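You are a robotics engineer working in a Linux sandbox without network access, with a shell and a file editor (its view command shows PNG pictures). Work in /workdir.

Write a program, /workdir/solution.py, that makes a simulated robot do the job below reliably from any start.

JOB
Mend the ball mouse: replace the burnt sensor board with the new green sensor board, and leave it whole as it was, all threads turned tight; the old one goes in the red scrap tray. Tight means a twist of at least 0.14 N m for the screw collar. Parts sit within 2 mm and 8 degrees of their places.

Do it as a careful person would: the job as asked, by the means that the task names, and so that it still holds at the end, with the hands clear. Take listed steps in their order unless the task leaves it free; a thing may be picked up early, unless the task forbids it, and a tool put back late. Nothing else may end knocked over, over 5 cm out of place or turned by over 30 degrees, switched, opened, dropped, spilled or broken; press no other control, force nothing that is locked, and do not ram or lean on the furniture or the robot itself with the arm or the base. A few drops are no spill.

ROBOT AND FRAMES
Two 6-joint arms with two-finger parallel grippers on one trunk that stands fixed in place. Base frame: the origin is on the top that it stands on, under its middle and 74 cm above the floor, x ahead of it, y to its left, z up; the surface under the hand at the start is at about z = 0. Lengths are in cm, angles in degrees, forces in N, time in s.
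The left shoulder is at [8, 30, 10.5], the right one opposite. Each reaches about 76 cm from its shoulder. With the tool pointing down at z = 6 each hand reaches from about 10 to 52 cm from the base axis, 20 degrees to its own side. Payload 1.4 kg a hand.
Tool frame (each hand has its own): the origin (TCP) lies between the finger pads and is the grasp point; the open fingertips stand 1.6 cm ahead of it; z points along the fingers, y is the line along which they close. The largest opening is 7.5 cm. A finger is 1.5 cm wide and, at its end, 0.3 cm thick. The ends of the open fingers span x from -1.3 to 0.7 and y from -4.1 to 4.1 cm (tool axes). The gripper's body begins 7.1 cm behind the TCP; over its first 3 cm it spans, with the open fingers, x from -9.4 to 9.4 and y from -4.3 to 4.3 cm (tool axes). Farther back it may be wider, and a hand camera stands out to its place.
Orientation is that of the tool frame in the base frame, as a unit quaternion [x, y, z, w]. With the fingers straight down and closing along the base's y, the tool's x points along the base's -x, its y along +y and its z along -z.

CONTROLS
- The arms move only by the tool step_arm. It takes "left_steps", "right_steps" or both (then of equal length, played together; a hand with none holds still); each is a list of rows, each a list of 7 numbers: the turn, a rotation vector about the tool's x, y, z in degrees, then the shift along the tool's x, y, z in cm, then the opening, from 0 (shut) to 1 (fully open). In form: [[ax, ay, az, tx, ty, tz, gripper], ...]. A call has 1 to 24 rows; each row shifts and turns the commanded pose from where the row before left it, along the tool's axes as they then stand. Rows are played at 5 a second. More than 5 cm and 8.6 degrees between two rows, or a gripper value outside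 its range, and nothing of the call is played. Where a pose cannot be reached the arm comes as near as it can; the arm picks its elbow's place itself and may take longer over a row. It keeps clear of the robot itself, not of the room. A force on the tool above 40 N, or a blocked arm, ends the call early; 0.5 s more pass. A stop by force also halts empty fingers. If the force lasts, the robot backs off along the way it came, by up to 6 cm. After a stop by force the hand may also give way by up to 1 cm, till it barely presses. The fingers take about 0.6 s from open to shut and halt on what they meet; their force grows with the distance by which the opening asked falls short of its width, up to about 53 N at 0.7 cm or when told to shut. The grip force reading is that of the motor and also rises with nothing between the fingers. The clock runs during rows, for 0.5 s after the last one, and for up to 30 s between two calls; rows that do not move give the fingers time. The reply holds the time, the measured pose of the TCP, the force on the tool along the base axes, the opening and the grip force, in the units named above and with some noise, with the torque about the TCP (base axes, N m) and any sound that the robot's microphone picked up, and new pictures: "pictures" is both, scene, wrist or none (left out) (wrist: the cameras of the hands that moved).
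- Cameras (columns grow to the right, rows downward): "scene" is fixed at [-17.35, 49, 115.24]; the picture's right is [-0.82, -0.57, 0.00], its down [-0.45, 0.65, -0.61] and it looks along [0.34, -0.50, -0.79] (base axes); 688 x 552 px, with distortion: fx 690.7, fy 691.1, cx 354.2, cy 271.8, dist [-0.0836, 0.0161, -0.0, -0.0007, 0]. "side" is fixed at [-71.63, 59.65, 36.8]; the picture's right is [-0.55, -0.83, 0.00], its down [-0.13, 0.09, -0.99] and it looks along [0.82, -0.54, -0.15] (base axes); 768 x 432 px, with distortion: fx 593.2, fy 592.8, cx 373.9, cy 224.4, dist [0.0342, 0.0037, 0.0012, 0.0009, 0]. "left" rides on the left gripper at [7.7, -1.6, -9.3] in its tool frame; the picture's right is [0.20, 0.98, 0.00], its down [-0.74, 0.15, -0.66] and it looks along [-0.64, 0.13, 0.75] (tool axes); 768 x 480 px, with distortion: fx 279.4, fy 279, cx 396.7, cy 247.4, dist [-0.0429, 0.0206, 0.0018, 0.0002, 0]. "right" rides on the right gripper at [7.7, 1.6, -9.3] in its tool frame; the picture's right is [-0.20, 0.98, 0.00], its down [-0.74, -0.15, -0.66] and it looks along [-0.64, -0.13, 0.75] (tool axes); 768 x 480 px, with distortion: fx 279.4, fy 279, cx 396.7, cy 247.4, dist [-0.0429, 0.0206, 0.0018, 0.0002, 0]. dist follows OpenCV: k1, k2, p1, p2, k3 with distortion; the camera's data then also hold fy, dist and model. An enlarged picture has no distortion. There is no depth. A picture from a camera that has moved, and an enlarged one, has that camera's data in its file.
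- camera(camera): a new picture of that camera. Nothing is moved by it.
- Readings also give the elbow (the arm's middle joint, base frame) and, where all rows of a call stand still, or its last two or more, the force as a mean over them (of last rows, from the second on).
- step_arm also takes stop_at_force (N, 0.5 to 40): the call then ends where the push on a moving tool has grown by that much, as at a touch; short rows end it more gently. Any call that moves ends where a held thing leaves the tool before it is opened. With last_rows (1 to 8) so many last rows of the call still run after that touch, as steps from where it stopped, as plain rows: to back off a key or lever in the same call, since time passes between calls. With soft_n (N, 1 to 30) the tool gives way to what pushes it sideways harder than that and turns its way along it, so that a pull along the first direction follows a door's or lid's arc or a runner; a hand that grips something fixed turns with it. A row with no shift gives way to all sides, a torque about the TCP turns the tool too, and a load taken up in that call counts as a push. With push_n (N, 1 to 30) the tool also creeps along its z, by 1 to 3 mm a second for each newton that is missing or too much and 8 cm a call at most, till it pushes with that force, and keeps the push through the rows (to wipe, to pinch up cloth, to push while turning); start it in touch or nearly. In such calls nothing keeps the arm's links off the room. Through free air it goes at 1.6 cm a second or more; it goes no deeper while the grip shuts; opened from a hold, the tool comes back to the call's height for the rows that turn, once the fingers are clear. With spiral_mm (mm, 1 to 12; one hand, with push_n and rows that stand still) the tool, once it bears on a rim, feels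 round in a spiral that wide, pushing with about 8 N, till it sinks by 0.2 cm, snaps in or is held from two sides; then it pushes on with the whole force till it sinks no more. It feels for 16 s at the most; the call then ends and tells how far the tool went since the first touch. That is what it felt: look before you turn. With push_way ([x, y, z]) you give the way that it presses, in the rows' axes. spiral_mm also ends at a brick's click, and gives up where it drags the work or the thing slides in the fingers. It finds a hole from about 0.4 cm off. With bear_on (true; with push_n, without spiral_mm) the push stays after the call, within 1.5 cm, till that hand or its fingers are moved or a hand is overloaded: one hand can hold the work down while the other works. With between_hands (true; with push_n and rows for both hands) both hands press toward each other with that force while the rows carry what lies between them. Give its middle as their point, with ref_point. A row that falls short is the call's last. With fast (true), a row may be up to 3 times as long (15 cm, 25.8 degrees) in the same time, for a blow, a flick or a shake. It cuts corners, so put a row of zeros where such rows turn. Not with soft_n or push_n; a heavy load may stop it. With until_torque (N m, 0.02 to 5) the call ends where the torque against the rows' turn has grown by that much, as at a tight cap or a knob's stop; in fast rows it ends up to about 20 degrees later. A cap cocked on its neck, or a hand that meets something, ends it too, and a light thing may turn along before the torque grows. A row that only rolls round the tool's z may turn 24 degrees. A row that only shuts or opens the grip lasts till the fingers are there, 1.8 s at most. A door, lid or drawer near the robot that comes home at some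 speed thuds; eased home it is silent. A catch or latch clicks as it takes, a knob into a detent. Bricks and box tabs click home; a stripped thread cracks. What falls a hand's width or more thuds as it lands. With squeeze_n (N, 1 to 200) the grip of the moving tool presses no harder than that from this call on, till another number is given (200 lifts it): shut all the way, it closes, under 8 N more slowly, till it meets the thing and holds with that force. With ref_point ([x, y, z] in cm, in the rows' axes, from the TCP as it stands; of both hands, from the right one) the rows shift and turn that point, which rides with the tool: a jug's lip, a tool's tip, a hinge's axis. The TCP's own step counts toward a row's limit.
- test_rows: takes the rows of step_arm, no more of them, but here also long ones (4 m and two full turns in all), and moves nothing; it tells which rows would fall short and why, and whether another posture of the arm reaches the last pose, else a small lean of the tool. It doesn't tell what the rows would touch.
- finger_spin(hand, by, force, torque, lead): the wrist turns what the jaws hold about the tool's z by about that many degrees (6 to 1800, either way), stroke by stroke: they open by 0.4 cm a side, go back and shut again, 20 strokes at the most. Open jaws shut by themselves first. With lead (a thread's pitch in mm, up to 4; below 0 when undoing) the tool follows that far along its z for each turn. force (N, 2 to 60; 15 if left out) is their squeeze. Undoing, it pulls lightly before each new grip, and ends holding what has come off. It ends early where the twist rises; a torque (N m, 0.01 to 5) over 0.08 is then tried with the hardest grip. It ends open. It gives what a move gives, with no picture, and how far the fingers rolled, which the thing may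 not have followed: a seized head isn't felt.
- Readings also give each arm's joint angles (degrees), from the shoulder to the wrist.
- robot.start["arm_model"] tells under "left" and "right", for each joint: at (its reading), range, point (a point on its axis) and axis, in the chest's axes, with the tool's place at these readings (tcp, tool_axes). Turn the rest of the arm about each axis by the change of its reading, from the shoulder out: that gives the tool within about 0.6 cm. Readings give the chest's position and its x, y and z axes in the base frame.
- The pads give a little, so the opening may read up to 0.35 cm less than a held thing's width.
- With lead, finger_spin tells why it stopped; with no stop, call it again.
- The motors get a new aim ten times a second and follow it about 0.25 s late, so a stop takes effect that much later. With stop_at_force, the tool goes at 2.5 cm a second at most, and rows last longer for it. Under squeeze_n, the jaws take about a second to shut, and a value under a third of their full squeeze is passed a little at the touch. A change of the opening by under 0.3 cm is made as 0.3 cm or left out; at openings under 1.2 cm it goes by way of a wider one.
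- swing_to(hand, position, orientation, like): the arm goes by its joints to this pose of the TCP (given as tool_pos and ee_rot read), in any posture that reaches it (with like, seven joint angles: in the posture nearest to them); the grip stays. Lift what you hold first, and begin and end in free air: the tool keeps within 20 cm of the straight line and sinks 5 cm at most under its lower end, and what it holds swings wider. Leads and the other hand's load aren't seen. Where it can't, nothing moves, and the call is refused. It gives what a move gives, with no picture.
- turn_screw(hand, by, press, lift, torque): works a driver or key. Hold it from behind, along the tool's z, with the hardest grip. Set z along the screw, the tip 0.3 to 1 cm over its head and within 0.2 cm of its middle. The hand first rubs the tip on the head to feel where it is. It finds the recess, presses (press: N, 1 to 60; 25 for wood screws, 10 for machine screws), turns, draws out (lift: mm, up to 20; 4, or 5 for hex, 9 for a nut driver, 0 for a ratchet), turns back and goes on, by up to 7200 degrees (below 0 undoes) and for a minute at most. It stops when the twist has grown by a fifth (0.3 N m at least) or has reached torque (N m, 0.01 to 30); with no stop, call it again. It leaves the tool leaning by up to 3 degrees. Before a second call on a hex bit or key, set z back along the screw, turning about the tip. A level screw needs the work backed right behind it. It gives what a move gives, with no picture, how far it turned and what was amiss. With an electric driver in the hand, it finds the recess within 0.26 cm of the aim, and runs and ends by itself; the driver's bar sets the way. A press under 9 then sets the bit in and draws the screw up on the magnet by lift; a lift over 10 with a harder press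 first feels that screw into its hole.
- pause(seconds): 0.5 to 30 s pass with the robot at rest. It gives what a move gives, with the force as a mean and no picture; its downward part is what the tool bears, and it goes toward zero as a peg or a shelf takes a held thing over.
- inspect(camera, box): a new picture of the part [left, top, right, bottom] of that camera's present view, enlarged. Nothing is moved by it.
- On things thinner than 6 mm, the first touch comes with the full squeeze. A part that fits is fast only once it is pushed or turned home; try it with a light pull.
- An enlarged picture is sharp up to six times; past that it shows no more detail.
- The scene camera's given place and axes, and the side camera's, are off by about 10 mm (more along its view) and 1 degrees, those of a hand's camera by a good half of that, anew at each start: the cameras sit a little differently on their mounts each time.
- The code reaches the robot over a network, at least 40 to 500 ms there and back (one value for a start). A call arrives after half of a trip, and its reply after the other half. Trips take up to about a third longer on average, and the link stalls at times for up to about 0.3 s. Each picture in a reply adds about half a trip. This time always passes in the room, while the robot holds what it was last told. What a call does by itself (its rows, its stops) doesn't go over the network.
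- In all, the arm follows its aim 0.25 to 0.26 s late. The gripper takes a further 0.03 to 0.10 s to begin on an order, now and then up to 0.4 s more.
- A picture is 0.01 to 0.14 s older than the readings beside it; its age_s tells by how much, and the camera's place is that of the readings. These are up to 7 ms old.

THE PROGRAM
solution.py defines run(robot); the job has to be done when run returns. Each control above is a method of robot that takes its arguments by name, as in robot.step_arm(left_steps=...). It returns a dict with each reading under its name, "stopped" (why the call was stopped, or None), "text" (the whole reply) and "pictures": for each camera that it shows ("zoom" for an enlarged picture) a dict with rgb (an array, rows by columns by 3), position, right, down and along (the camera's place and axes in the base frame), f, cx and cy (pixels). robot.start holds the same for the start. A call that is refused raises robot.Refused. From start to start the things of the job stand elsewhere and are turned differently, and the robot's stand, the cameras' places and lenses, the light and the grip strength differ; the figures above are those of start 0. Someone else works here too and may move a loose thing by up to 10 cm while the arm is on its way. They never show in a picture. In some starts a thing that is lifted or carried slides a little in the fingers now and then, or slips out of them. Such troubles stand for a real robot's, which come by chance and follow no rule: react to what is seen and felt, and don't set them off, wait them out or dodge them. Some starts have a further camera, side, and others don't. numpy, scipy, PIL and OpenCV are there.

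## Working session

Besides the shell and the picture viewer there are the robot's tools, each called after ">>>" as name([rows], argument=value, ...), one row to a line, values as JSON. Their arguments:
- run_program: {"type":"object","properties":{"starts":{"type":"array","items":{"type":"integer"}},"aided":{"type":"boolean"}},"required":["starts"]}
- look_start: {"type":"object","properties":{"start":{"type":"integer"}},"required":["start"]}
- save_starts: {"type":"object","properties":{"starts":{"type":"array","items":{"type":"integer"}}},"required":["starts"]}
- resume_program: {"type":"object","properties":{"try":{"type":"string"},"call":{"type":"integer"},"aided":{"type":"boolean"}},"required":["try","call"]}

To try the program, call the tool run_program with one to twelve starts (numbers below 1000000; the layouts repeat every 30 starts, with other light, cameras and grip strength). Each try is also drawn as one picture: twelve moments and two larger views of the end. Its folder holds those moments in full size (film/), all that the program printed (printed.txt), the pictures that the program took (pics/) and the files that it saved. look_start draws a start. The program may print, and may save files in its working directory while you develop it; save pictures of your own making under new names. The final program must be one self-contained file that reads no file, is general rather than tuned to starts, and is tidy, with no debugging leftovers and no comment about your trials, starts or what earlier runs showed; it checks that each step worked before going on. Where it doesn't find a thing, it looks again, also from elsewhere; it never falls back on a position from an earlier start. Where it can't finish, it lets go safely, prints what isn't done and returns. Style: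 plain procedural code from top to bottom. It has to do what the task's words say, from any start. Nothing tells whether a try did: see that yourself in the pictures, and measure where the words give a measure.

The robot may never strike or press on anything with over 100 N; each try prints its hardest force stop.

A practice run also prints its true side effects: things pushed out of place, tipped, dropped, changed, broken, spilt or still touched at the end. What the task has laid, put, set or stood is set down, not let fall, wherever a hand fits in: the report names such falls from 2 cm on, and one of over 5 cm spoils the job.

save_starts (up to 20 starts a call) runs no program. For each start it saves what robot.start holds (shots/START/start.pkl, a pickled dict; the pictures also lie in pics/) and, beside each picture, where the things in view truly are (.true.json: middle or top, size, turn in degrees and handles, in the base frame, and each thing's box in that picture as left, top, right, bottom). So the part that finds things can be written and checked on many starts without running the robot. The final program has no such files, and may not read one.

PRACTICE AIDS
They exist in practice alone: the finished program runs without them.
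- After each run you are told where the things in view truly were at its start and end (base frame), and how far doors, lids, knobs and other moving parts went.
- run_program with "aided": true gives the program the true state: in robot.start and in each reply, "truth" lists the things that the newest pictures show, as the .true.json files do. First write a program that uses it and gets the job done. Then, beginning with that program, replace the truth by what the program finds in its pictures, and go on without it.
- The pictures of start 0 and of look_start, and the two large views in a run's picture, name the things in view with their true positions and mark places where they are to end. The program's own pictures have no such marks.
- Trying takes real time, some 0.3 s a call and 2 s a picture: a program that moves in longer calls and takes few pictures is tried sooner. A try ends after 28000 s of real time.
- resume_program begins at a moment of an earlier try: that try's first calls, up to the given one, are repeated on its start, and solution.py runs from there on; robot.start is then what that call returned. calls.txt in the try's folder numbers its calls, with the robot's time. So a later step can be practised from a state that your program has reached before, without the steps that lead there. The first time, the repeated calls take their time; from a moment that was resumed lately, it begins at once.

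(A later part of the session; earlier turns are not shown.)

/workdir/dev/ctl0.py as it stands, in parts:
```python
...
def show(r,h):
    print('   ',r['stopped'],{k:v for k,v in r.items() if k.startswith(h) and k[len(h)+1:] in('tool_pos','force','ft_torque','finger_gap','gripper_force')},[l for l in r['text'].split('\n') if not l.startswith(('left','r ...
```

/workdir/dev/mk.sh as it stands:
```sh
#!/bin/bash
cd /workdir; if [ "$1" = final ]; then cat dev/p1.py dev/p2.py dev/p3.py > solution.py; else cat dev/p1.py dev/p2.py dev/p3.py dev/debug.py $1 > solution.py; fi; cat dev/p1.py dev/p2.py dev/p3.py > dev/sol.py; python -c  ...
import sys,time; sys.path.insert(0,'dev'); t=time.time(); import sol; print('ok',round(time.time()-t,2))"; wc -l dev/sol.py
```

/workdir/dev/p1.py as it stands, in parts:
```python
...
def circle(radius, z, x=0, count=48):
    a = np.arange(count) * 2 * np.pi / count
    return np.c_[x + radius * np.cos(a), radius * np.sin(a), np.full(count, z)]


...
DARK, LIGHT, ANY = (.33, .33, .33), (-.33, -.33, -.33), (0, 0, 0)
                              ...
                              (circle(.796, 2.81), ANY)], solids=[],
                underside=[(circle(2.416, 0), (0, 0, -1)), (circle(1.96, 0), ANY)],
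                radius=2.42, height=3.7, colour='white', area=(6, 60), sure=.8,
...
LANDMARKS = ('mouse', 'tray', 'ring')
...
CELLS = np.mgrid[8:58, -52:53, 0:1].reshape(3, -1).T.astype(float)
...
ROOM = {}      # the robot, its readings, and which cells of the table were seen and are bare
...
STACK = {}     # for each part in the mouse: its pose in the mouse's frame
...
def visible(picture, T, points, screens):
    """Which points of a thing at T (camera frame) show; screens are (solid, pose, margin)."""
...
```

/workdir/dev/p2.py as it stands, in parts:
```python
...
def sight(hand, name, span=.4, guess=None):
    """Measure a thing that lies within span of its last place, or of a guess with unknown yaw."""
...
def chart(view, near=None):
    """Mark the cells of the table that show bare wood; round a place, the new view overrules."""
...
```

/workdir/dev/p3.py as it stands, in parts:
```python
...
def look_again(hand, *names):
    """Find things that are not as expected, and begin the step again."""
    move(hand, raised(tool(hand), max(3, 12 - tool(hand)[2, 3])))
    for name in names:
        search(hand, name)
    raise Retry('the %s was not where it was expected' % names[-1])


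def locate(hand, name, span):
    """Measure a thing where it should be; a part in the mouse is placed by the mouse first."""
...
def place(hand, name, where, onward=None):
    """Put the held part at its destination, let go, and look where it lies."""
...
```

```bash
cd /workdir && cat dev/p2.py
```

```text
# ---------------------------------------------------------------- the arms

def chain(hand, joints):
    """The tool's pose at these joint angles, and how each joint turns and shifts it."""
    arm = ARMS[hand]
    T, axes, points = arm['chest'], [], []
    for axis, point, angle in zip(arm['axes'], arm['points'], joints - arm['zero']):
        axes.append(T[:3, :3] @ axis)
        points.append(apply(T, point))
        rotation = turn(axis * angle)
        T = T @ pose(rotation, point - rotation @ point)
    T = T @ arm['tool']
    return T, np.vstack([np.transpose(axes), np.radians(np.cross(axes, T[:3, 3] - points)).T])


def corrected(hand, joints, errors=None):
    """Like chain, for where the tool truly is: with joint offsets, sag and the tool's own offset."""
    errors = ARMS[hand]['errors'] if errors is None else errors
    shoulder, elbow = np.radians([joints[1], joints[1] + joints[2] - 90])
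    sag = [0, errors[6] * np.sin(shoulder), errors[7] * np.cos(elbow), 0, 0, 0]
    T, slopes = chain(hand, joints + errors[:6] + sag)
    return T @ pose(errors[8:11], errors[11:14]), slopes


def solve(model, hand, goal, joints):
    """Joint angles that put the tool at the goal, and how far they stay from their limits."""
    for _ in range(15):
        T, slopes = model(hand, joints)
        step = np.linalg.lstsq(slopes, difference(goal, T), rcond=None)[0]
        joints = joints + step / max(1, np.abs(step).max() / 25)
        if np.abs(step).max() < .02:
            low, high = ARMS[hand]['limits']
            return joints, min((joints - low).min(), (high - joints).min())
    return joints, -99


def bearing(hand, place):
    return heading(place[:2] - [6, 30 * SIDE[hand]])


def posture(hand, goal):
    outward = bearing(hand, goal[:3, 3])
    roll = wrap(heading(-goal[:3, 0]) - outward)
    return solve(corrected, hand, goal, np.array([-outward * SIDE[hand], 20, 90, 70, 90, roll * SIDE[hand]]))


def leaning_posture(hand, goal):
    """The posture for the goal, with the tool leaning outward as far as the wrist needs."""
    axis = turn((0, 0, bearing(hand, goal[:3, 3]))) @ [0, -1, 0]
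    for tilt in range(0, 45, 2):
        joints, slack = posture(hand, pose(turn(axis * tilt) @ goal[:3, :3], goal[:3, 3]))
        if slack > 2:
            return joints
    raise Retry('a place is out of reach')


def tool(hand):
    return corrected(hand, ARMS[hand]['joints'])[0]


def eye(hand):
    return tool(hand) @ ARMS[hand]['mount']


def reading(hand, name):
    return np.array(ROOM['readings'][hand + '_' + name], float)


def read_pose(hand):
    *vector, w = reading(hand, 'ee_rot')
    size = np.linalg.norm(vector)
    return pose(np.array(vector) / size * np.degrees(2 * np.arctan2(size, w)), reading(hand, 'tool_pos'))


def note(reply):
    ROOM['readings'].update(reply)
    for hand, arm in ARMS.items():
        arm['joints'] = solve(chain, hand, read_pose(hand), reading(hand, 'joint angles')[list(JOINTS)])[0]


def lost(hand):
    """Whether the part that the hand held is no longer between its fingers."""
    name = ARMS[hand]['holds']
    return name is not None and reading(hand, 'finger_gap') < THINGS[name]['width'] * .8 - .2


def play(hand, rows, **options):
    """Play rows of turn and shift; give the reason if they were stopped."""
    arm = ARMS[hand]
    rows = [[*map(float, row), arm['gap'] / FULL_GAP] for row in rows]
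    for first in range(0, len(rows), 24):
        reply = ROOM['robot'].step_arm(**{hand + '_steps': rows[first:first + 24]}, **options)
        note(reply)
        if reply['stopped']:
            break
    if lost(hand):
        raise Retry('the %s slipped out' % arm['holds'])
    return reply['stopped']


def steps_between(hand, first, last, count):
    poses = [chain(hand, joints)[0] for joints in np.linspace(first, last, count + 1)]
    steps = [inverse(a) @ b for a, b in zip(poses, poses[1:])]
    return np.array([np.r_[angles(step[:3, :3]), step[:3, 3]] for step in steps])


def follow(hand, postures, stride=2.5, **options):
    """Go through the postures, each joint moving evenly between them."""
    rows = []
    for first, last in zip([ARMS[hand]['joints']] + postures, postures):
        sizes = np.linalg.norm(steps_between(hand, first, last, 6).reshape(6, 2, 3), axis=2)
        rows.extend(steps_between(hand, first, last, int((6 * sizes / [7.5, stride]).max()) + 1))
    return play(hand, rows, **options)


def move(hand, goal, within=None, stride=1.5):
    """Move the tool straight to the goal; with within, correct until it rests that near."""
    for _ in range(6):
        start = tool(hand)
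        way = difference(goal, start)
        count = int(np.linalg.norm(way[3:]) / 3) + 1
        stops = [pose(turn(way[:3] * part) @ start[:3, :3], start[:3, 3] + way[3:] * part)
                 for part in np.arange(1, count + 1) / count]
        if follow(hand, [leaning_posture(hand, stop) for stop in stops], stride):
            raise Retry('the %s hand met something' % hand)
        short = np.linalg.norm(difference(goal, tool(hand))[3:])
        if not within or short < within:
            return
    if short > 1.2:
        ARMS[hand]['barred'].append(goal)
        raise Retry('the %s hand cannot get there' % hand)


def open_hand(hand, gap):
    ARMS[hand].update(holds=None, gap=float(min(gap, FULL_GAP)))
    play(hand, [np.zeros(6)])


def shut_hand(hand, squeeze):
    ARMS[hand]['gap'] = 0.0
    play(hand, [np.zeros(6)], squeeze_n=squeeze)


def columns(skip=()):
    """The known things as upright cylinders: x, y, radius, top."""
    found = [(*T[:2, 3], THINGS[name]['radius'], max(T[2, 3], 0) + THINGS[name]['height'])
             for name, T in PLACES.items() if name not in skip]
    if 'mouse' in PLACES and 'mouse' not in skip:
        found.append((*PLACES['mouse'][:2, 3], 2.5, PIN_TOP))
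    return np.array(found + ROOM['stands']).reshape(-1, 4)


def obstacles(skip=()):
    """The known things, the robot, and whatever else stands on the table, taken to be tall."""
    strange = CELLS[ROOM['seen'] & ~ROOM['bare'], :2]
    return np.vstack([columns(skip), ROBOT_COLUMNS, np.c_[strange, np.tile([.5, 99], (len(strange), 1))]])


def clearance(points, cylinders):
    """For each point, its distance from the nearest cylinder."""
    apart = np.linalg.norm(points[:, None, :2] - cylinders[:, :2], axis=2) - cylinders[:, 2]
    return np.maximum(apart, points[:, None, 2] - cylinders[:, 3]).min(1, initial=99)


def gripper_points(gap):
    fingers = [part(gap, side) for part in (finger, finger_root) for side in (-1, 1)]
    body = np.mgrid[-9.4:9.4:5j, -4.3:4.3:3j, -7.1:-7.1:1j].reshape(3, -1).T
    return np.vstack(fingers + [body])


def swing(hand, goal):
    """Carry the tool to the goal, no higher than it takes to pass over the things on the way."""
    arm, start = ARMS[hand], tool(hand)
    points = gripper_points(arm['gap'])
    lowest = min(start[2, 3], goal[2, 3])
    if arm['holds']:
        points = np.vstack([points, apply(arm['grasp'], circle(THINGS[arm['holds']]['radius'], 0, count=8))])
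    elif np.linalg.norm((goal - start)[:2, 3]) > 4:
        lowest = max(lowest, 9)
    things = columns([arm['holds']]) + [0, 0, 1.5, 0]
    for height in np.arange(lowest, max(lowest, 16) + 1):
        ends = [raised(T, max(0, height - T[2, 3])) for T in (start, goal)]
        first, last = (leaning_posture(hand, T) for T in ends)
        swept = [apply(corrected(hand, joints)[0], points) for joints in np.linspace(first, last, 14)]
        if clearance(np.vstack(swept), things).min() > 1.3:
            break
    if ends[0][2, 3] > start[2, 3] + .2:
        move(hand, ends[0])
    if follow(hand, [last]):
        raise Retry('the %s hand met something' % hand)


def withdraw(hand):
    """Take the hand back to its own side, clear of the work."""
    swing(hand, pose(downward(0), (25, 33 * SIDE[hand], 16)))
    ARMS[hand]['away'] = True


def travel(hand, goal):
    """Bring the hand over the goal, once the other one is out of its way."""
    for other in ARMS:
        if other != hand and not ARMS[other]['away']:
            withdraw(other)
    ARMS[hand]['away'] = False
    swing(hand, goal)


# ---------------------------------------------------------------- seeing

def camera_pose(picture):
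    axes = np.array([picture['right'], picture['down'], picture['along']], float).T
    u, _, v = np.linalg.svd(axes)
    return pose(u @ v, picture['position'])


def photograph(hand, middle=None, radius=None):
    """A picture of the hand's camera: its whole view, or enlarged round a point of the base frame."""
    arm = ARMS[hand]
    if middle is None:
        picture = dict(ROOM['robot'].camera(camera=hand)['pictures'][hand])
    else:
        lens = arm['lens']
        size = np.array(lens['rgb'].shape[1::-1])
        point = apply(inverse(eye(hand)), middle)
        point[2] = max(point[2], .3 * np.linalg.norm(point))
        half = np.clip(radius * lens['f'] * np.linalg.norm(point) / point[2] ** 2, 40, size[1] / 2)
        centre = np.clip(project(lens, point), half, size - half)
        box = [int(value) for value in (*(centre - half), *(centre + half))]
        picture = dict(ROOM['robot'].inspect(camera=hand, box=box)['pictures']['zoom'])
    arm['joints'] = solve(chain, hand, camera_pose(picture) @ inverse(arm['read mount']), arm['joints'])[0]
    return picture


def close_up(hand, thing, T, span):
    half = thing['height'] / 2
    return photograph(hand, apply(T, [0, 0, half]), np.hypot(thing['radius'], half) + thing['margin'] + span)


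def screens_for(hand, name):
    """What may hide the named thing from the hand's camera: the fingers and the other parts."""
    arm = ARMS[hand]
    at_tool, at_base = inverse(arm['mount']), inverse(eye(hand))
    gap = reading(hand, 'finger_gap')
    screens = [(faces(part(gap, side)), at_tool, .06) for part in (finger, finger_root) for side in (-1, 1)]
    order = list(BODIES)
    for other in order[order.index(name) + 1 if name in order else 0:]:
        if other in PLACES and other != arm['holds'] and not (name == 'mouse' and other in STACK):
            screens += [(piece, at_base @ PLACES[other], -.03) for piece in BODIES[other]]
    if arm['holds'] not in (None, name):
        screens += [(piece, at_tool @ arm['grasp'], .12) for piece in BODIES[arm['holds']]]
    return screens


def calibrate(hand):
    """Find where the camera sits from the outline of the fingertips; give the fit's quality."""
    arm = ARMS[hand]
    gap = reading(hand, 'finger_gap')
    tips = dict(edges=[(finger(gap, side), DARK) for side in (-1, 1)], solids=[], above=-.7, radius=2.5, height=1)
    picture = photograph(hand, tool(hand)[:3, 3], 6.5)
    T, quality = measure(picture, tips, inverse(arm['read mount']), [], 2.2, [0], (.3, .3, .3, 1, 1, 1))
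    if quality > arm['calibrated']:
        arm.update(mount=inverse(T), calibrated=quality)


def learn(hand, name, T):
    """Update the arm's errors (a Kalman filter) from a sighting of a thing that lies on the table."""
    arm = ARMS[hand]
    errors, doubt = arm['errors'], arm['doubt']

    def misfit(trial):
        seen = corrected(hand, arm['joints'], trial)[0] @ arm['mount'] @ T
        return np.r_[np.degrees(seen[:2, 2]), seen[2, 3], seen[:2, 3] - trial[14:16],
                     wrap(heading(seen[:, 0]) - trial[16], 180)]

    travelled = np.abs(arm['joints'] - arm['learnt at'])
    doubt[:6, :6] += np.diag(.006 + .001 * travelled)
    doubt[14:, 14:] += np.diag([.03, .03, .2]) ** 2
    if name != arm['landmark'] or np.abs(misfit(errors)[3:] / [.5, .5, 1.5]).max() > 1:
        errors[14:] += misfit(errors)[3:]
        doubt[14:], doubt[:, 14:] = 0, 0
        doubt[14:, 14:] = 100 * np.eye(3)
    miss = misfit(errors)
    slopes = np.stack([(misfit(errors + e * 1e-3) - miss) / 1e-3 for e in np.eye(17)], 1)
    noise = [.3, .3, .06, .04, .04, .2] if name == 'mouse' else [2, 2, .25, .15, .15, 50]
    expected = slopes @ doubt @ slopes.T + np.diag(noise) ** 2
    expected *= max(1, miss @ np.linalg.solve(expected, miss) / 16)
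    gain = doubt @ slopes.T @ np.linalg.inv(expected)
    errors -= gain @ miss
    doubt -= gain @ slopes @ doubt
    arm.update({'landmark': name, 'learnt at': arm['joints']})


def settle(name, T):
    """Record a thing's pose; the parts in the mouse go along with it."""
    PLACES[name] = T
    if name == 'mouse':
        PLACES.update({part: T @ seat for part, seat in STACK.items()})
    elif name in STACK:
        STACK[name] = inverse(PLACES['mouse']) @ T


def collar_height():
    return STACK['collar'][2, 3] - THINGS['collar']['seat']


def assembled_mouse(rough):
    """The mouse's base with the parts that hide it; a rough look also takes in a tight collar's outline."""
    thing = dict(THINGS['mouse'], turns=(3, 3, 6) if rough else (1, 1, 6))
    thing['solids'] = thing['solids'] + [(piece, seat) for part, seat in STACK.items() for piece in BODIES[part]]
    if 'cup' in STACK:
        thing['edges'] = thing['edges'][:1]
    if rough and 'collar' in STACK and abs(collar_height()) < .06:
        thing['edges'] = thing['edges'] + [(apply(STACK['collar'], shape), weight)
                                           for shape, weight in THINGS['collar']['edges']]
    return thing


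def sight(hand, name, span=.4, guess=None):
    """Measure a thing that lies within span of its last place, or of a guess with unknown yaw."""
    thing = assembled_mouse(span > 1.5) if name == 'mouse' else THINGS[name]
    expected = PLACES[name] if guess is None else guess
    expected = level(expected) if name in LANDMARKS else expected
    if not visible(ARMS[hand]['lens'], inverse(eye(hand)) @ expected, np.zeros((1, 3)), []).all():
        return False
    picture, screens = close_up(hand, thing, expected, span), screens_for(hand, name)

    def attempt(yaws, handicap=0, tilt=(0, 0, 0), freedom=1):
        start = nudged(inverse(eye(hand)) @ expected, np.r_[tilt, 0, 0, 0], [0, 0, thing['height'] / 2])
        spread = np.r_[np.multiply(thing['turns'], freedom), 1, 1, 1]
        T, quality = measure(picture, thing, start, screens, span, yaws if thing['keyed'] else [0], spread)
        return T, quality - handicap

    if not thing['keyed'] or span < 1:
        T, quality = attempt([0])
    elif guess is None:
        T, quality = best([attempt([-7, 0, 7]), attempt([83, 90, 97], handicap=.07)])
    else:
        T, quality = best(attempt(range(first, first + 60, 10)) for first in (0, 60, 120))
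    may_lean = guess is not None and name in PLACES and name not in (*LANDMARKS, 'ball')
    if may_lean and quality < thing['sure']:
        tilts = [(0, 0, 0), *circle(35, 0, count=6)]
        T, quality = best(attempt(range(0, 180, 20), .03, tilt, (4, 4, 2)) for tilt in tilts)
    framed = visible(picture, T, thing['edges'][0][0], []).mean()
    convincing = min(quality, framed) > .55 if guess is None else quality > thing['sure'] and framed > .85
    if not convincing or lean(eye(hand) @ T) > (12 if name in LANDMARKS else 60):
        return False
    if name in LANDMARKS:
        learn(hand, name, T)
    settle(name, facing(eye(hand) @ T, PLACES.get(name, expected)))
    return True


def sight_held(hand):
    """Measure how the part sits in the fingers."""
    arm = ARMS[hand]
    thing = THINGS[arm['holds']]
    picture = close_up(hand, thing, tool(hand) @ arm['grasp'], 1)
    screens = screens_for(hand, arm['holds'])
    pivot = apply(arm['grasp'], [0, 0, thing['height'] / 2])
    fits = []
    for pitch in thing['turns'][1] * np.array([0, -3, 3, -6, 6]):
        guess = nudged(inverse(arm['mount']), np.r_[0, pitch, 0, 0, 0, 0], pivot) @ arm['grasp']
        fits.append(measure(picture, thing, guess, screens, 1, [0], (*thing['turns'], .5, .5, .5)))
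        if fits[-1][1] > .75:
            break
    T, quality = best(fits)
    if quality > .5:
        arm['grasp'] = arm['mount'] @ T
    return quality > .5


def overview(hand):
    """The colours in the camera's whole view, without the gripper."""
    arm = ARMS[hand]
    picture = photograph(hand)
    screens = [(solid, at, .4) for solid, at, margin in screens_for(hand, None) if margin > 0]
    shown = visible(picture, inverse(eye(hand)), CELLS, screens)
    u, v = project(picture, apply(inverse(eye(hand)), CELLS[shown])).round().astype(int).T
    if 'gain' not in arm:
        near = CELLS[shown, 0] < 36
        arm['gain'] = np.float32([1.5, 1.25, .9] / np.median(picture['rgb'][v[near], u[near]], axis=0))
    return dict(picture=picture, masks=colours(picture, arm['gain']), shown=shown, pixels=(v, u), eye=eye(hand))


def chart(view, near=None):
    """Mark the cells of the table that show bare wood; round a place, the new view overrules."""
    shown = view['shown']
    wood = np.zeros(len(CELLS), bool)
    wood[shown] = view['masks']['wood'][view['pixels']]
    for x, y, radius, top in columns([arm['holds'] for arm in ARMS.values()]):
        shown = shown & (np.hypot(*(CELLS[:, :2] - [x, y]).T) > radius + 2)
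        bulk = faces(lathe((radius + 1, 0), (radius + 1, top + 1), count=12) + [x, y, 0])
        shown &= ~hidden(bulk, view['eye'][:3, 3], CELLS, 0)
    if near is not None:
        shown = shown & (np.hypot(*(CELLS[:, :2] - near).T) < 7)
        ROOM['bare'][shown] = False
    ROOM['seen'] |= shown
    ROOM['bare'] |= wood


def patches(view, name):
    """Where a thing may lie, going by the patches of its colour and size; the likeliest place first."""
    thing, picture, camera = THINGS[name], view['picture'], view['eye']
    mask = cv2.morphologyEx(view['masks'][thing['colour']].astype(np.uint8), cv2.MORPH_OPEN, np.ones((2, 2)))
    mask = cv2.morphologyEx(mask, cv2.MORPH_CLOSE, np.ones((5, 5)))
    fallen = name in BODIES and name in PLACES
    alike = [apply(T, [0, 0, THINGS[other]['height'] / 2]) - camera[:3, 3] for other, T in PLACES.items()
             if other not in (name, 'tray') and thing['colour'] in ('dark', 'white')]
    places = []
    for outline in cv2.findContours(mask, cv2.RETR_EXTERNAL, cv2.CHAIN_APPROX_SIMPLE)[0]:
        patch = cv2.moments(cv2.convexHull(outline))
        if patch['m00'] < 30:
            continue
        in_camera = ray(picture, (patch['m10'] / patch['m00'], patch['m01'] / patch['m00']))
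        way = camera[:3, :3] @ in_camera
        fall = max(-way[2], .01)
        for floor in (THINGS['mouse']['height'], 0):
            distance = (camera[2, 3] - floor - thing['height'] / 2) / fall
            place = camera[:3, 3] + way * distance - [0, 0, thing['height'] / 2]
            if fallen and (np.abs(apply(inverse(PLACES['mouse']), place)[:2]) < [6.5, 5.5]).all():
                break
        area = patch['m00'] * (distance / picture['f']) ** 2 * in_camera[2] ** 3 / fall
        known = any(np.linalg.norm(np.cross(way, other)) < 1.7 for other in alike)
        if thing['area'][0] < area < thing['area'][1] and 4 < place[0] < 58 and abs(place[1]) < 52 and not known:
            places.append(place)
    last = PLACES[name][:3, 3] if name in PLACES else camera[:3, 3]
    places = sorted(places, key=lambda place: np.linalg.norm((place - last)[:2]))[:4]
    return places + ([apply(PLACES['mouse'], [0, 0, thing['seat'] + .5])] if fallen else [])


def spot(hand, name, places):
    return any(sight(hand, name, 2.5, pose(place=place)) for place in places)


def lookouts(hand):
    return [pose(downward(yaw * SIDE[hand]), (x, y * SIDE[hand], 16)) for x, y, yaw in LOOKOUTS]


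def search(hand, name):
    """Find a thing that is not where it was: from here, from over each likely place, from the lookouts."""
    STACK.pop(name, None)
    lookers = [hand] + [other for other in ARMS if other != hand and not ARMS[hand]['holds']]
    stations = [(looker, lookout) for looker in lookers for lookout in lookouts(looker)]
    visited = []
    places = patches(overview(hand), name)
    while not spot(hand, name, places):
        for place in reversed(places):
            above = pose(downward(bearing(hand, place)), (*place[:2], 13))
            if posture(hand, above)[1] > 2 and all(np.linalg.norm(place - other) > 3 for other in visited):
                visited.append(place)
                stations.insert(0, (hand, above))
        if not stations:
            raise Stuck('the %s is not to be found' % name)
        hand, station = stations.pop(0)
        travel(hand, station)
        places = patches(overview(hand), name)
    if name in BODIES:
        seat = inverse(PLACES['mouse']) @ PLACES[name]
        if np.hypot(*seat[:2, 3]) < 2 and seat[2, 3] > THINGS[name]['seat'] - .6:
            STACK[name] = seat


def survey():
    """Set up both hands, find the things of the job and chart the free table."""
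    wanted = ('mouse', 'ring', 'green board', 'tray')
    for name in ('burnt board', 'lens', 'cup', 'ball', 'collar'):
        STACK[name] = pose(place=(0, 0, THINGS[name]['seat']))
    for hand in ARMS:
        calibrate(hand)
        withdraw(hand)
    views = []
    for hand in ('right', 'left'):
        for lookout in lookouts(hand)[:2]:
            travel(hand, lookout)
            calibrate(hand)
            view = overview(hand)
            if 'mouse' not in PLACES or not sight(hand, 'mouse', 3):
                spot(hand, 'mouse', patches(view, 'mouse'))
            for name in wanted[1:]:
                if name not in PLACES:
                    spot(hand, name, patches(view, name))
            views.append(view)
        if ARMS[hand]['calibrated'] < .5:
            raise Stuck('the %s camera does not show the fingers' % hand)
    for name in wanted:
        if name not in PLACES:
            search('left', name)
    PLACES['green board'] = facing(PLACES['green board'], PLACES['mouse'])
    ROOM['stands'].append((*PLACES['green board'][:2, 3], 3.6, 1.2))
    for view in views:
        chart(view)
```

```bash
cd /workdir && cat dev/p3.py
```

```text
# ---------------------------------------------------------------- picking and placing

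def grasp_of(name, yaw, tilt):
    """The part's pose in the tool frame when it is gripped at this yaw and tilt."""
    axes = downward(yaw, tilt)
    tip = THINGS[name]['tip'] + .6 * np.sin(np.radians(tilt))
    return inverse(pose(axes, [0, 0, tip] - axes @ FINGERTIP))


def stack_top(without=None):
    return max([PIN_TOP] + [seat[2, 3] + THINGS[name]['height'] for name, seat in STACK.items() if name != without])


def headroom(name, where):
    """How far a part has to rise to come clear of the place where it rests."""
    if where == 'mouse':
        return stack_top(name) - THINGS[name]['seat'] + .7
    return 1.5 if where == 'table' else THINGS[where]['height'] + 1


def awkwardness(hand, name, where, T):
    """A cost for holding a part with the tool at T: for nearness to joint limits and to other things."""
    slack = min(posture(hand, raised(T, height))[1] for height in (0, headroom(name, where)))
    apart = [np.linalg.norm(difference(barred, T).reshape(2, 3), axis=1) for barred in ARMS[hand]['barred']]
    if slack < 3 or any(angle < 50 and distance < 7 for angle, distance in apart):
        return np.inf
    skip = [name, where] + (list(STACK) if where == 'mouse' else [])
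    points = apply(T, gripper_points(min(THINGS[name]['width'] + PLAY, FULL_GAP)))
    room = clearance(points[points[:, 2] > T[2, 3]], obstacles(skip)).min()
    return max(0, 4 - room) ** 2 / 4 + max(0, 15 - slack) / 10 + np.hypot(T[0, 3] - 6, T[1, 3] - 30 * SIDE[hand]) / 10


def free_spot(hand, name, near, margin):
    """A place on the bare table, if possible with this margin round the part, and close to near."""
    reach = np.hypot(*(CELLS[:, :2] - [6, 30 * SIDE[hand]]).T)
    spots = CELLS[ROOM['bare'] & (reach > 19) & (reach < 37) & (CELLS[:, 0] > 13) & (CELLS[:, 0] < 38)]
    unseen = CELLS[~ROOM['seen'] & ~ROOM['bare'], :2]
    things = np.vstack([obstacles([name]), np.c_[unseen, np.tile([-4, 99], (len(unseen), 1))]])
    room = clearance(spots, things) - THINGS[name]['radius']
    if not (room > 2).any():
        return None
    return spots[np.argmax(np.minimum(room, margin) - .06 * np.linalg.norm(spots - near, axis=1))]


def anchor(where):
    """The frame of a destination; the table's is the base frame."""
    return PLACES.get(where, np.eye(4))


def best_berth(hand, name, where, grasp, onward=None):
    """The cost and the pose, in the frame of its destination, at which to put a part down."""
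    if where != 'table':
        place = (0, 0, {'mouse': THINGS[name]['seat'], 'tray': .4, 'ring': .1}[where])
    else:
        place = free_spot(hand, name, PLACES[onward or 'mouse'][:3, 3], 3.5 if onward else 6)
    if place is None:
        return np.inf, None
    yaws = {0: 0, 180: 20} if where == 'mouse' and THINGS[name]['keyed'] else dict.fromkeys(range(0, 360, 30), 0)
    berths = [(pose((0, 0, yaw), place), cost) for yaw, cost in yaws.items()]
    return min(((cost + awkwardness(hand, name, where, anchor(where) @ berth @ inverse(grasp)), berth)
                for berth, cost in berths), key=lambda option: option[0])


def choose_grasp(name, where):
    """The hand and grasp that suit both taking the part and putting it at its destination."""
    source = 'mouse' if name in STACK else 'table'
    yaws = range(0, 360, 180 if THINGS[name]['keyed'] else 30)
    options = []
    for hand in ARMS:
        for tilt in (0,) if name == 'collar' else (0, 10, 20):
            grasps = [grasp_of(name, yaw, tilt) for yaw in yaws]
            costs = [awkwardness(hand, name, source, PLACES[name] @ inverse(grasp)) for grasp in grasps]
            for i in np.argsort(costs)[:2]:
                if costs[i] < np.inf:
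                    onward = min(best_berth(hand, name, where, grasps[i])[0], 100)
                    options.append((costs[i] + onward + tilt / 10 + ARMS[hand]['away'] / 2, hand, grasps[i]))
    if not options:
        raise Stuck('the %s is out of reach' % name)
    return min(options, key=lambda option: option[0])[1:]


def look_again(hand, *names):
    """Find things that are not as expected, and begin the step again."""
    move(hand, raised(tool(hand), max(3, 12 - tool(hand)[2, 3])))
    for name in names:
        search(hand, name)
    raise Retry('the %s was not where it was expected' % names[-1])


def locate(hand, name, span):
    """Measure a thing where it should be; a part in the mouse is placed by the mouse first."""
    target = 'mouse' if name in STACK else name
    if not sight(hand, target, span) and not sight(hand, target, span + 1.5):
        look_again(hand, target)
    if name in STACK and name != 'ball' and not sight(hand, name) and span > .5 and not sight(hand, name, 1.5):
        look_again(hand, name)


def take_hold(hand, name):
    """Shut the fingers on a part; if the gap is not its width, look for it again."""
    thing = THINGS[name]
    shut_hand(hand, thing['squeeze'])
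    if abs(reading(hand, 'finger_gap') - thing['width'] + .1) > .35:
        open_hand(hand, thing['width'] + PLAY)
        look_again(hand, name)


def held_offset(hand, berth):
    """The held part's place, reckoned from a berth in the mouse."""
    return (inverse(PLACES['mouse'] @ berth) @ tool(hand) @ ARMS[hand]['grasp'])[:3, 3]


def lift_out(hand, name):
    """Draw the gripped part straight up out of the mouse; if the mouse comes along, set it back."""
    arm, berth = ARMS[hand], STACK.pop(name)
    top = headroom(name, 'mouse') + THINGS[name]['seat'] - berth[2, 3]
    for height in np.linspace(0, top, int(top) + 2)[1:]:
        sight(hand, 'mouse')
        move(hand, PLACES['mouse'] @ raised(berth, height) @ inverse(arm['grasp']))
        if height < 1.2:
            move(hand, PLACES['mouse'] @ raised(berth, height) @ inverse(arm['grasp']))
            seen = sight(hand, 'mouse') or sight(hand, 'mouse', 1.5)
            if not seen or held_offset(hand, berth)[2] < height / 3:
                touch_down(hand, 2.5)
                let_go(hand)
                STACK[name] = berth
                raise Retry('the %s did not come off' % name)


def pick(hand, name, grasp):
    thing, arm = THINGS[name], ARMS[hand]
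    top = stack_top() - PLACES[name][2, 3] if name in STACK else thing['height']
    clear = top - thing['tip']

    def aim(height):
        return PLACES[name] @ pose(place=(0, 0, height)) @ inverse(grasp)

    open_hand(hand, thing['width'] + PLAY)
    travel(hand, aim(clear + 3))
    locate(hand, name, 2.5)
    move(hand, aim(clear + .8), within=.25)
    locate(hand, name, .6)
    for _ in range(4):
        move(hand, aim(0), within=.08)
        locate(hand, name, .4)
        if (np.abs(difference(aim(0), tool(hand))[3:]) < np.multiply(thing['height'] ** .5, [.13, .1, .08])).all():
            break
    take_hold(hand, name)
    arm.update(holds=name, grasp=grasp)
    sight_held(hand)
    if name in STACK:
        lift_out(hand, name)
    else:
        move(hand, raised(tool(hand), 2))


def touch_down(hand, farthest):
    """Lower the held part until the arm lags behind its orders, then ease off."""
    start, ordered = tool(hand), 0
    while ordered < farthest:
        here = tool(hand)
        move(hand, raised(start, here[2, 3] - start[2, 3] - .2))
        ordered += .2
        lag = ordered - (start[2, 3] - tool(hand)[2, 3])
        if lag > .5:
            move(hand, raised(tool(hand), lag - .2))
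            return


def let_go(hand):
    name = ARMS[hand]['holds']
    PLACES[name] = tool(hand) @ ARMS[hand]['grasp']
    open_hand(hand, THINGS[name]['width'] + PLAY)


def insert(hand, name, berth):
    """Lower the held part into the mouse by sight, centring it anew above each ledge it has to pass."""
    thing, arm = THINGS[name], ARMS[hand]

    def aim(height):
        return PLACES['mouse'] @ raised(berth, height) @ inverse(arm['grasp'])

    move(hand, aim(thing['ledges'][0] + .6), within=.15)
    sight_held(hand)
    lag, waits = 0, 0
    for _ in range(45):
        locate(hand, 'mouse', .4)
        x, y, z = held_offset(hand, berth)
        ledge = next((ledge for ledge in thing['ledges'] if z > ledge - .08), None)
        if z < .06 or lag > .6:
            sight_held(hand)
            z = held_offset(hand, berth)[2]
            if z < thing['home']:
                move(hand, raised(tool(hand), max(0, lag - .2)))
                return
            move(hand, aim(z + .5), within=.15)
            lag, waits = 0, 0
            continue
        if ledge is None:
            height = max(z - .4, -.15)
        elif z > ledge + .45 or np.hypot(x, y) > .04 + .008 * waits and z > ledge + .08:
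            height, waits = max(z - .8, ledge + .22), waits + 1
        else:
            height, waits = z - .35, 0
        move(hand, aim(height))
        lag = max(0, lag + held_offset(hand, berth)[2] - height - .04) if height < z - .1 else lag
    raise Retry('the %s does not go in' % name)


def arrived(name, where):
    """Whether a part, as last measured, lies where it should."""
    thing = THINGS[name]
    T = inverse(anchor(where)) @ PLACES[name]
    x, y, z = T[:3, 3]
    if where == 'table':
        return clearance(np.array([[x, y, 0]]), columns([name]))[0] > thing['radius'] + 1.5
    if where == 'tray':
        return abs(x) < 4 and abs(y) < 3 and z < 1.2
    if name == 'ball':
        return np.hypot(x, y) < .6 and abs(z - thing['seat'] * (where == 'mouse')) < .8
    return (np.hypot(x, y) < .19 and abs(z - thing['seat']) < thing['home'] and lean(T) < 4
            and not (thing['keyed'] and abs(wrap(heading(T[:, 0]), 180)) > 7))


def place(hand, name, where, onward=None):
    """Put the held part at its destination, let go, and look where it lies."""
    thing, arm = THINGS[name], ARMS[hand]
    sight_held(hand)
    cost, berth = best_berth(hand, name, where, arm['grasp'], onward)
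    if cost == np.inf and where == 'table':
        raise Stuck('there is no room for the %s' % name)
    if cost == np.inf:
        place(hand, name, 'table', where)
        raise Retry('the %s needs another grip' % name)

    def aim(height):
        return anchor(where) @ raised(berth, height) @ inverse(arm['grasp'])

    travel(hand, aim(headroom(name, where) + 1.3))
    if where == 'table':
        chart(overview(hand), berth[:2, 3])
        if clearance(berth[None, :3, 3], obstacles([name]))[0] < thing['radius'] + .5:
            raise Retry('the place for the %s is taken' % name)
    else:
        locate(hand, where, 2.5)
        move(hand, aim(headroom(name, where) + .5), within=.3)
        locate(hand, where, .6)
    sight_held(hand)
    if where == 'mouse' and thing['ledges']:
        insert(hand, name, berth)
    else:
        move(hand, aim(.9 if where == 'table' else .5), within=.12)
        touch_down(hand, 2.6)
    let_go(hand)
    if where == 'mouse':
        STACK[name] = berth
    rise = stack_top() - thing['seat'] if where == 'mouse' else thing['height']
    move(hand, raised(tool(hand), rise - thing['tip'] + 1))
    if where != 'table':
        locate(hand, where, .6)
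    if not sight(hand, name, .8):
        search(hand, name)


def transfer(name, where):
    """Take a part to the mouse, the tray, the ring or a free place on the table."""
    hand = next((hand for hand in ARMS if ARMS[hand]['holds'] == name), None)
    if hand and lost(hand):
        let_go(hand)
        move(hand, raised(tool(hand), 4))
        search(hand, name)
        hand = None
    if not hand and arrived(name, where):
        return
    if not hand:
        if name == 'collar' and name in STACK and collar_height() < THINGS[name]['home']:
            unscrew()
        hand, grasp = choose_grasp(name, where)
        pick(hand, name, grasp)
    place(hand, name, where)
    if not arrived(name, where):
        raise Retry('the %s is not in its place' % name)


# ---------------------------------------------------------------- the screw collar

def collar_grip(yaw):
    """The tool's pose round the collar, at a yaw of the base frame."""
    mouse = PLACES['mouse']
    collar = mouse @ pose((0, 0, yaw - heading(mouse[:, 0])), (0, 0, THINGS['collar']['seat'] + .2))
    return collar @ inverse(grasp_of('collar', 0, 0))


def collar_sweep():
    """The hand that turns the collar, and the widest range of yaws that is free for it."""
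    place = PLACES['mouse'][:3, 3]
    hand = max(ARMS, key=lambda hand: SIDE[hand] * place[1] - 3 * ARMS[hand]['away'])
    things = obstacles(['mouse', *STACK])
    widest, run = [], []
    for yaw in bearing(hand, place) + np.arange(-95, 96, 10):
        T = collar_grip(yaw)
        free = posture(hand, T)[1] > 3 and clearance(apply(T, gripper_points(FULL_GAP)), things).min() > -1
        run = run + [yaw] if free else []
        widest = max(widest, run, key=len)
    if len(widest) < 5:
        raise Stuck('there is no room to turn the collar')
    return hand, widest[0], widest[-1]


def tool_yaw(hand):
    outward = bearing(hand, PLACES['mouse'][:3, 3])
    return outward + wrap(heading(-tool(hand)[:3, 0]) - outward)


def roll_to(hand, yaw, press=0, step=7, **options):
    """Turn the tool about the collar's axis, aiming lower by press."""
    start = tool_yaw(hand)
    yaws = np.linspace(start, yaw, int(abs(yaw - start) / step) + 2)[1:]
    return follow(hand, [posture(hand, raised(collar_grip(yaw), -press))[0] for yaw in yaws], **options)


def locate_collar(hand, span):
    """Measure the mouse and its collar, which has to stand on the thread."""
    locate(hand, 'mouse', span)
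    seen = sight(hand, 'collar') or sight(hand, 'collar', 1.5)
    if not seen or np.hypot(*STACK['collar'][:2, 3]) > .5 or collar_height() > 1:
        look_again(hand, 'mouse', 'collar')


def straddle_collar(hand, yaw):
    """Bring the open fingers round the collar at this yaw, and measure how high it stands."""
    if np.linalg.norm(tool(hand)[:3, 3] - collar_grip(yaw)[:3, 3]) > 1.2:
        open_hand(hand, FULL_GAP)
        travel(hand, raised(collar_grip(yaw), 7.5))
        locate(hand, 'mouse', 2.5)
        move(hand, raised(collar_grip(yaw), 5.5), within=.25)
        locate_collar(hand, .6)
        move(hand, collar_grip(yaw))
    else:
        roll_to(hand, yaw)
    locate(hand, 'mouse', .6)
    move(hand, collar_grip(yaw), within=.1)
    locate_collar(hand, .4)


def comes_up(hand):
    """If the gripped collar is at the end of its thread, pull lightly and tell whether it rises."""
    for pull in (0, .35, .35):
        if pull:
            move(hand, raised(tool(hand), pull))
        if not (sight(hand, 'mouse') and sight(hand, 'collar', .8)) or collar_height() < THREAD - .05:
            break
        if collar_height() > THREAD + .12:
            move(hand, raised(tool(hand), THREAD - collar_height()))
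            return True
    return False


def unscrew():
    """Turn the collar back, stroke by stroke, pulling lightly where the thread may run out."""
    for _ in range(16):
        hand, low, high = collar_sweep()
        straddle_collar(hand, low)
        ending = collar_height() + PITCH * (high - low) / 360 > THREAD - .05
        take_hold(hand, 'collar')
        try:
            if ending:
                roll_to(hand, high, press=-.5, step=5, until_torque=.15)
            elif collar_height() > .08:
                roll_to(hand, high, press=-.1, until_torque=.25)
            else:
                roll_to(hand, high, press=.4)
            loose = comes_up(hand)
        finally:
            open_hand(hand, FULL_GAP)
        if loose:
            sight(hand, 'collar', .8)
            move(hand, raised(tool(hand), 6))
            return
    raise Stuck('the collar does not come loose')


def tighten(hand, low, drag):
    """Creep on with the gripped collar; tell whether the twist, less the wrist's drag, shows its seat."""
    twists = []
    for _ in range(int((tool_yaw(hand) - low) / 1.3)):
        play(hand, [[0, 0, 1.3, 0, 0, 0]] + [np.zeros(6)] * 3)
        twists.append(reading(hand, 'ft_torque')[2] - drag)
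        fingers_slide = sum(twist > TIGHT - .1 for twist in twists) > 25
        if twists[-1] > TIGHT or fingers_slide:
            return True
    return False


def screw_on():
    """Screw the collar down until it is tight on its seat."""
    transfer('collar', 'mouse')
    turned, drags, tight = 0, [], False
    while not tight and turned < 2200:
        hand, low, high = collar_sweep()
        straddle_collar(hand, high)
        take_hold(hand, 'collar')
        try:
            if not roll_to(hand, low, press=.5, step=7 if collar_height() > .15 else 4, until_torque=.12):
                drags.append(reading(hand, 'ft_torque')[2])
            tight = tighten(hand, low, np.clip(min(drags, default=.05), 0, .15))
        finally:
            open_hand(hand, FULL_GAP)
        turned += high - low
    straddle_collar(hand, tool_yaw(hand))
    move(hand, raised(tool(hand), 7))
    if not tight or collar_height() > .12:
        persist(transfer, 'collar', 'table')
        raise Retry('the collar did not run down onto its seat')


# ---------------------------------------------------------------- the job

def begin(robot):
    start = robot.start
    ROOM.update(robot=robot, readings={}, stands=[], seen=np.zeros(len(CELLS), bool), bare=np.zeros(len(CELLS), bool))
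    for hand in SIDE:
        model = start['arm_model'][hand]
        axes, points, zero, limits = (np.array(model[key], float)[list(JOINTS)]
                                      for key in ('axis', 'point', 'at', 'range'))
        u, _, v = np.linalg.svd(np.transpose(model['tool_axes']))
        ARMS[hand] = {
            'chest': pose(np.transpose(start['chest axes']), start['chest position']),
            'axes': axes / np.linalg.norm(axes, axis=1)[:, None], 'points': points, 'zero': zero,
            'limits': limits.T, 'tool': pose(u @ v, model['tcp']),
            'errors': np.zeros(17), 'landmark': None, 'learnt at': zero,
            'doubt': np.diag([1.5] * 3 + [2] * 3 + [.7] * 5 + [.3] * 3 + [1] * 3) ** 2,
            'lens': start['pictures'][hand], 'calibrated': 0, 'gap': FULL_GAP,
            'holds': None, 'away': True, 'barred': []}
    note(start)
    for hand, arm in ARMS.items():
        arm['mount'] = arm['read mount'] = inverse(read_pose(hand)) @ camera_pose(start['pictures'][hand])


def persist(step, *arguments):
    """Carry out a step, beginning it again after a mishap."""
    for _ in range(8):
        try:
            return step(*arguments)
        except Retry as trouble:
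            print('once more:', trouble)
    raise Stuck('a step failed again and again')


def stand_down(hand):
    """Set down whatever the hand still holds, and take the hand away."""
    arm = ARMS[hand]
    if arm['holds'] and not lost(hand):
        try:
            place(hand, arm['holds'], 'table')
        except (Retry, Stuck):
            if arm['holds'] and not lost(hand):
                touch_down(hand, 20)
    if arm['gap'] == 0:
        open_hand(hand, reading(hand, 'finger_gap') + PLAY)
    if not arm['away']:
        withdraw(hand)


def run(robot):
    steps = [('find the parts', survey),
             ('take the collar off', transfer, 'collar', 'table'),
             ('put the ball on its ring', transfer, 'ball', 'ring'),
             ('take the cup off', transfer, 'cup', 'table'),
             ('take the lens off', transfer, 'lens', 'table'),
             ('put the burnt board in the tray', transfer, 'burnt board', 'tray'),
             ('fit the green board', transfer, 'green board', 'mouse'),
             ('fit the lens', transfer, 'lens', 'mouse'),
             ('fit the cup', transfer, 'cup', 'mouse'),
             ('put the ball back', transfer, 'ball', 'mouse'),
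             ('screw the collar tight', screw_on)]
    begin(robot)
    try:
        while steps:
            persist(*steps[0][1:])
            print('done:', steps.pop(0)[0])
    except (Stuck, robot.Refused) as trouble:
        print('stopped: %s; not done: %s' % (trouble, ', '.join(step[0] for step in steps)))
    for hand in sorted(ARMS, key=lambda hand: ARMS[hand]['away']):
        try:
            persist(stand_down, hand)
        except (Stuck, robot.Refused) as trouble:
            print('the %s hand is not clear: %s' % (hand, trouble))
```

```bash
cd /workdir && python - <<'EOF'
import re
def sub(f, a, b):
    s=open(f).read()
    assert s.count(a)==1, (f,a,s.count(a))
    open(f,'w').write(s.replace(a,b))
sub('dev/p1.py',"(circle(1.96, 0), ANY)","(circle(2, 0), ANY)")
sub('dev/p2.py',"""        known = any(np.linalg.norm(np.cross(way, other)) < 1.7 for other in alike)
        if thing['area'][0] < area < thing['area'][1] and 4 < place[0] < 58 and abs(place[1]) < 52 and not known:
""","""        known = (any(np.linalg.norm(np.cross(way, other)) < 1.7 for other in alike)
                 or fallen and (np.linalg.norm(ROOM['foreign'] - place[:2], axis=1) < 1).any())
        if thing['area'][0] < area < thing['area'][1] and 4 < place[0] < 58 and abs(place[1]) < 62 and not known:
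""")
sub('dev/p2.py',"""    for view in views:
        chart(view)
""","""    for view in views:
        chart(view)
    ROOM['foreign'] = CELLS[ROOM['seen'] & ~ROOM['bare'], :2]
""")
sub('dev/p3.py',"""    ROOM.update(robot=robot, readings={}, stands=[], seen=np.zeros(len(CELLS), bool), bare=np.zeros(len(CELLS), bool))
""","""    ROOM.update(robot=robot, readings={}, stands=[], foreign=np.zeros((0, 2)),
                seen=np.zeros(len(CELLS), bool), bare=np.zeros(len(CELLS), bool))
""")
sub('dev/p3.py',"    for _ in range(8):\n        try:\n            return step","    for _ in range(10):\n        try:\n            return step")
EOF
cat dev/debug.py; cat dev/sum.sh; ls runs | tail -20
```

```text
# ======== development wrapper (never part of the final file)
import pickle as _pk, traceback as _tb, time as _tm
np.set_printoptions(precision=2, suppress=True, linewidth=200)
_D = dict(n=0, pic=0, log=open('dbg.txt', 'w'), fits=[])
def _p(*a):
    print('[%d %.0fs]' % (_D['n'], ROOM['readings'].get('time', 0)), *a, file=_D['log'], flush=True)
class _Robot:
    def __init__(s, r): s.r = r; s.start = r.start; s.Refused = r.Refused
    def __getattr__(s, k):
        f = getattr(s.r, k)
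        def g(**kw):
            _D['n'] += 1; r = f(**kw)
            if r.get('stopped'): _p('STOPPED', r['stopped'])
            ex = [l for l in r['text'].split('\n') if l and not l.startswith(('left', 'right', 'chest', 'time'))]
            if k == 'step_arm' and ex: _p('TEXT', ex)
            return r
        return g
_measure = measure
def measure(picture, thing, T, screens, span, yaws, spread):
    T1, q = _measure(picture, thing, T, screens, span, yaws, spread)
    name = next((n for n, t in THINGS.items() if t['edges'][0] is thing['edges'][0] and t['colour'] == thing['colour']), 'fingers')
    _D['fits'].append((_D['n'], name, T, T1, q, {k: v for k, v in picture.items() if k not in ('rgb', 'soft')}, [(at, m, solid.astype(np.float16)) for solid, at, m in screens[:4]], {n: T.copy() for n, T in PLACES.items()}))
    _D['q'] = max(q, _D['q']) if _D.get('qn') == _D['n'] else q; _D['qn'] = _D['n']
    try:
        P, N, W = edge_points(picture, thing, T1, screens); uv = project(picture, apply(T1, P)); off, g = nearest_edges(picture, uv, N, W, 3)
        im = (255 * (picture['rgb'] / 255.) ** .7).astype(np.uint8)
        for u, ok in zip(uv, (np.abs(off) < 1.5) & (g > .026)):
            cv2.circle(im, tuple((u * 16).round().astype(int)), 20, (0, 255, 0) if ok else (255, 0, 255), -1, cv2.LINE_AA, 4)
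        cv2.imwrite('f%04d_%s_%02d.jpg' % (_D['n'], name.split()[0], q * 99), im[..., ::-1], [cv2.IMWRITE_JPEG_QUALITY, 80])
    except Exception: pass
    return T1, q
def _pz(T): return '%s yaw %.1f lean %.1f' % (T[:3, 3], heading(T[:, 0]), lean(T))
def _wrap(name, after):
    f = globals()[name]
    def g(*a, **k):
        r = f(*a, **k); after(r, *a, **k); return r
    globals()[name] = g
_wrap('sight', lambda r, h, n, span=.4, guess=None: _p('sight', h, n, span, r, 'q %.2f' % _D.get('q', 0), (_pz(STACK[n]) + ' in mouse' if n in STACK else _pz(PLACES[n])) if r else ''))
_wrap('sight_held', lambda r, h: _p('held', ARMS[h]['holds'], r, 'q %.2f' % _D['q'], ARMS[h]['grasp'][:3, 3], 'up', ARMS[h]['grasp'][:2, 2] * 57.3, 'gap', reading(h, 'finger_gap')))
_wrap('calibrate', lambda r, h: _p('calibrate', h, 'q %.2f' % _D['q'], ARMS[h]['mount'][:3, 3], ARMS[h]['read mount'][:3, 3]))
_wrap('choose_grasp', lambda r, n, w: _p('GRASP', n, w, r[0], 'tilt %.0f' % (180 - lean(r[1])), 'yaw %.0f' % heading(-(PLACES[n] @ inverse(r[1]))[:3, 0])))
_wrap('held_offset', lambda r, h, b: _p('  offset', r, 'F', reading(h, 'force')))
_wrap('let_go', lambda r, h: _p('let go', _pz(tool(h) @ ARMS[h]['grasp'])))
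_wrap('straddle_collar', lambda r, h, y: _p('COLLAR %.3f yaw %.0f mouse yaw %.1f' % (collar_height(), y, heading(PLACES['mouse'][:, 0]))))
_wrap('tighten', lambda r, h, l, t: _p('TIGHTEN', r, 'limit %.2f' % t, 'yaw %.1f' % tool_yaw(h), reading(h, 'ft_torque')))
_wrap('roll_to', lambda r, h, y, **k: k and _p('rolled', r, 'to %.1f' % tool_yaw(h), reading(h, 'ft_torque'), reading(h, 'force')))
_wrap('collar_sweep', lambda r: _p('sweep', r))
_wrap('search', lambda r, h, n: _p('SEARCHED', n, _pz(PLACES[n]), n in STACK))
_wrap('touch_down', lambda r, h, f: _p('touched', _pz(tool(h) @ ARMS[h]['grasp']), 'F', reading(h, 'force')))
_wrap('travel', lambda r, h, g: _p('travel', h, tool(h)[:3, 3], 'goal', g[:3, 3]))
_wrap('shut_hand', lambda r, h, s: _p('shut', reading(h, 'finger_gap'), reading(h, 'gripper_force'), 'F', reading(h, 'force')))
def _map():
    im = np.zeros((50, 105, 3), np.uint8); im[ROOM['seen'].reshape(50, 105)] = (0, 0, 255); im[ROOM['bare'].reshape(50, 105)] = (120, 170, 200)
    im = cv2.resize(im, None, fx=6, fy=6, interpolation=cv2.INTER_NEAREST)
    for x, y, r, t in columns(): cv2.circle(im, (int((y + 52.5) * 6), int((x - 7.5) * 6)), int(r * 6), (255, 255, 255), 1)
    cv2.imwrite('map%04d.png' % _D['n'], im[::-1, ::-1])
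def _snap(tag):
    _pk.dump((ARMS, PLACES, STACK, {k: v for k, v in ROOM.items() if k in ('seen', 'bare', 'stands')}), open('state%04d_%s.pkl' % (_D['n'], tag.replace(' ', '')), 'wb'))
_wrap('survey', lambda r: (_map(), _p('errors', *[a['errors'] for a in ARMS.values()])))
_wrap('transfer', lambda r, n, w: (_p('DONE', n, w), _snap(n + '_' + w)))
_print = print
def print(*a, **k):
    if 'file' not in k: _p('PRINT', *a)
    if 'file' in k or not str(a[0]).startswith('done'): _print(*a, **k)
_run = run
def run(robot):
    t = _tm.time()
    try: _run(_Robot(robot))
    except Exception: print(_tb.format_exc()[-900:])
    _map(); _p('errors', *[a['errors'] for a in ARMS.values()]); print('real time %.0f cpu %.0f' % (_tm.time() - t, _tm.process_time()))
    _pk.dump(_D['fits'], open('fits.pkl', 'wb'))
#!/bin/bash
# one line of collar strokes, the tightening and call counts per run
for d in /workdir/runs/$1_start*; do s=${d##*start}; echo -n "$s: "; awk '/DONE collar table/{exit} /COLLAR/{printf " | %s(%s)", $4, $NF} /STOPPED/{printf " STOP"} /collar 0.8 True.*in mouse/{match($0,/\[[^]]*\] yaw/); split(substr($0,RSTART+1,RLENGTH-6),a," "); printf " %.2f", a[3]-1.65}' $d/dbg.txt; echo -n "  || "; grep -h "TIGHTEN T" $d/dbg.txt | awk '{printf "drag %s tq %s ", $6, $NF}';  grep COLLAR $d/dbg.txt | tail -1 | awk '{print $4, $NF}'; done
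grep -h "False q" /workdir/runs/$1_start*/dbg.txt | cut -d' ' -f3- | sed -E 's/(left|right) //; s/ q .*//' | sort | uniq -c
024_start63
024_start65
024_start66
024_start68
025_start69
025_start70
025_start72
025_start73
025_start74
025_start75
025_start77
025_start78
026_start69
026_start70
026_start75
026_start78
026_start79
026_start81
026_start82
026_start84
```

```bash
cd /workdir && python - <<'EOF'
def sub(f, a, b):
    s=open(f).read()
    assert s.count(a)==1, (f,a,s.count(a))
    open(f,'w').write(s.replace(a,b))
sub('dev/p3.py','''    """Measure a thing where it should be; a part in the mouse is placed by the mouse first."""
    target = 'mouse' if name in STACK else name
    if not sight(hand, target, span) and not sight(hand, target, span + 1.5):
        look_again(hand, target)
    if name in STACK and name != 'ball' and not sight(hand, name) and span > .5 and not sight(hand, name, 1.5):
        look_again(hand, name)
''','''    """Measure a thing where it should be. At the smallest span a part is between the fingers and may not show."""
    if name in STACK:
        locate(hand, 'mouse', span)
        seen = name == 'ball' or sight(hand, name) or span > .5 and sight(hand, name, 1.5)
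    else:
        seen = sight(hand, name, span) or sight(hand, name, span + 1.5)
    if not seen and (span > .5 or name in LANDMARKS):
        look_again(hand, name)
''')
sub('dev/p2.py','''    framed = visible(picture, T, thing['edges'][0][0], []).mean()
    convincing = min(quality, framed) > .55 if guess is None else quality > thing['sure'] and framed > .85
''','''    framed, clear = (visible(picture, T, thing['edges'][0][0], some).mean() for some in ([], screens))
    if guess is None:
        convincing = min(quality, framed) > .55
    else:
        convincing = quality > thing['sure'] and framed > .85 and clear > .5
''')
sub('dev/debug.py',"('seen', 'bare', 'stands')","('seen', 'bare', 'stands', 'foreign')")
EOF
dev/mk.sh; df -h /workdir | tail -1; du -sh runs
```

```text
ok 0.45
1384 dev/sol.py
/dev/vda        252G   11G   71G  14% /
8.8G	runs
```

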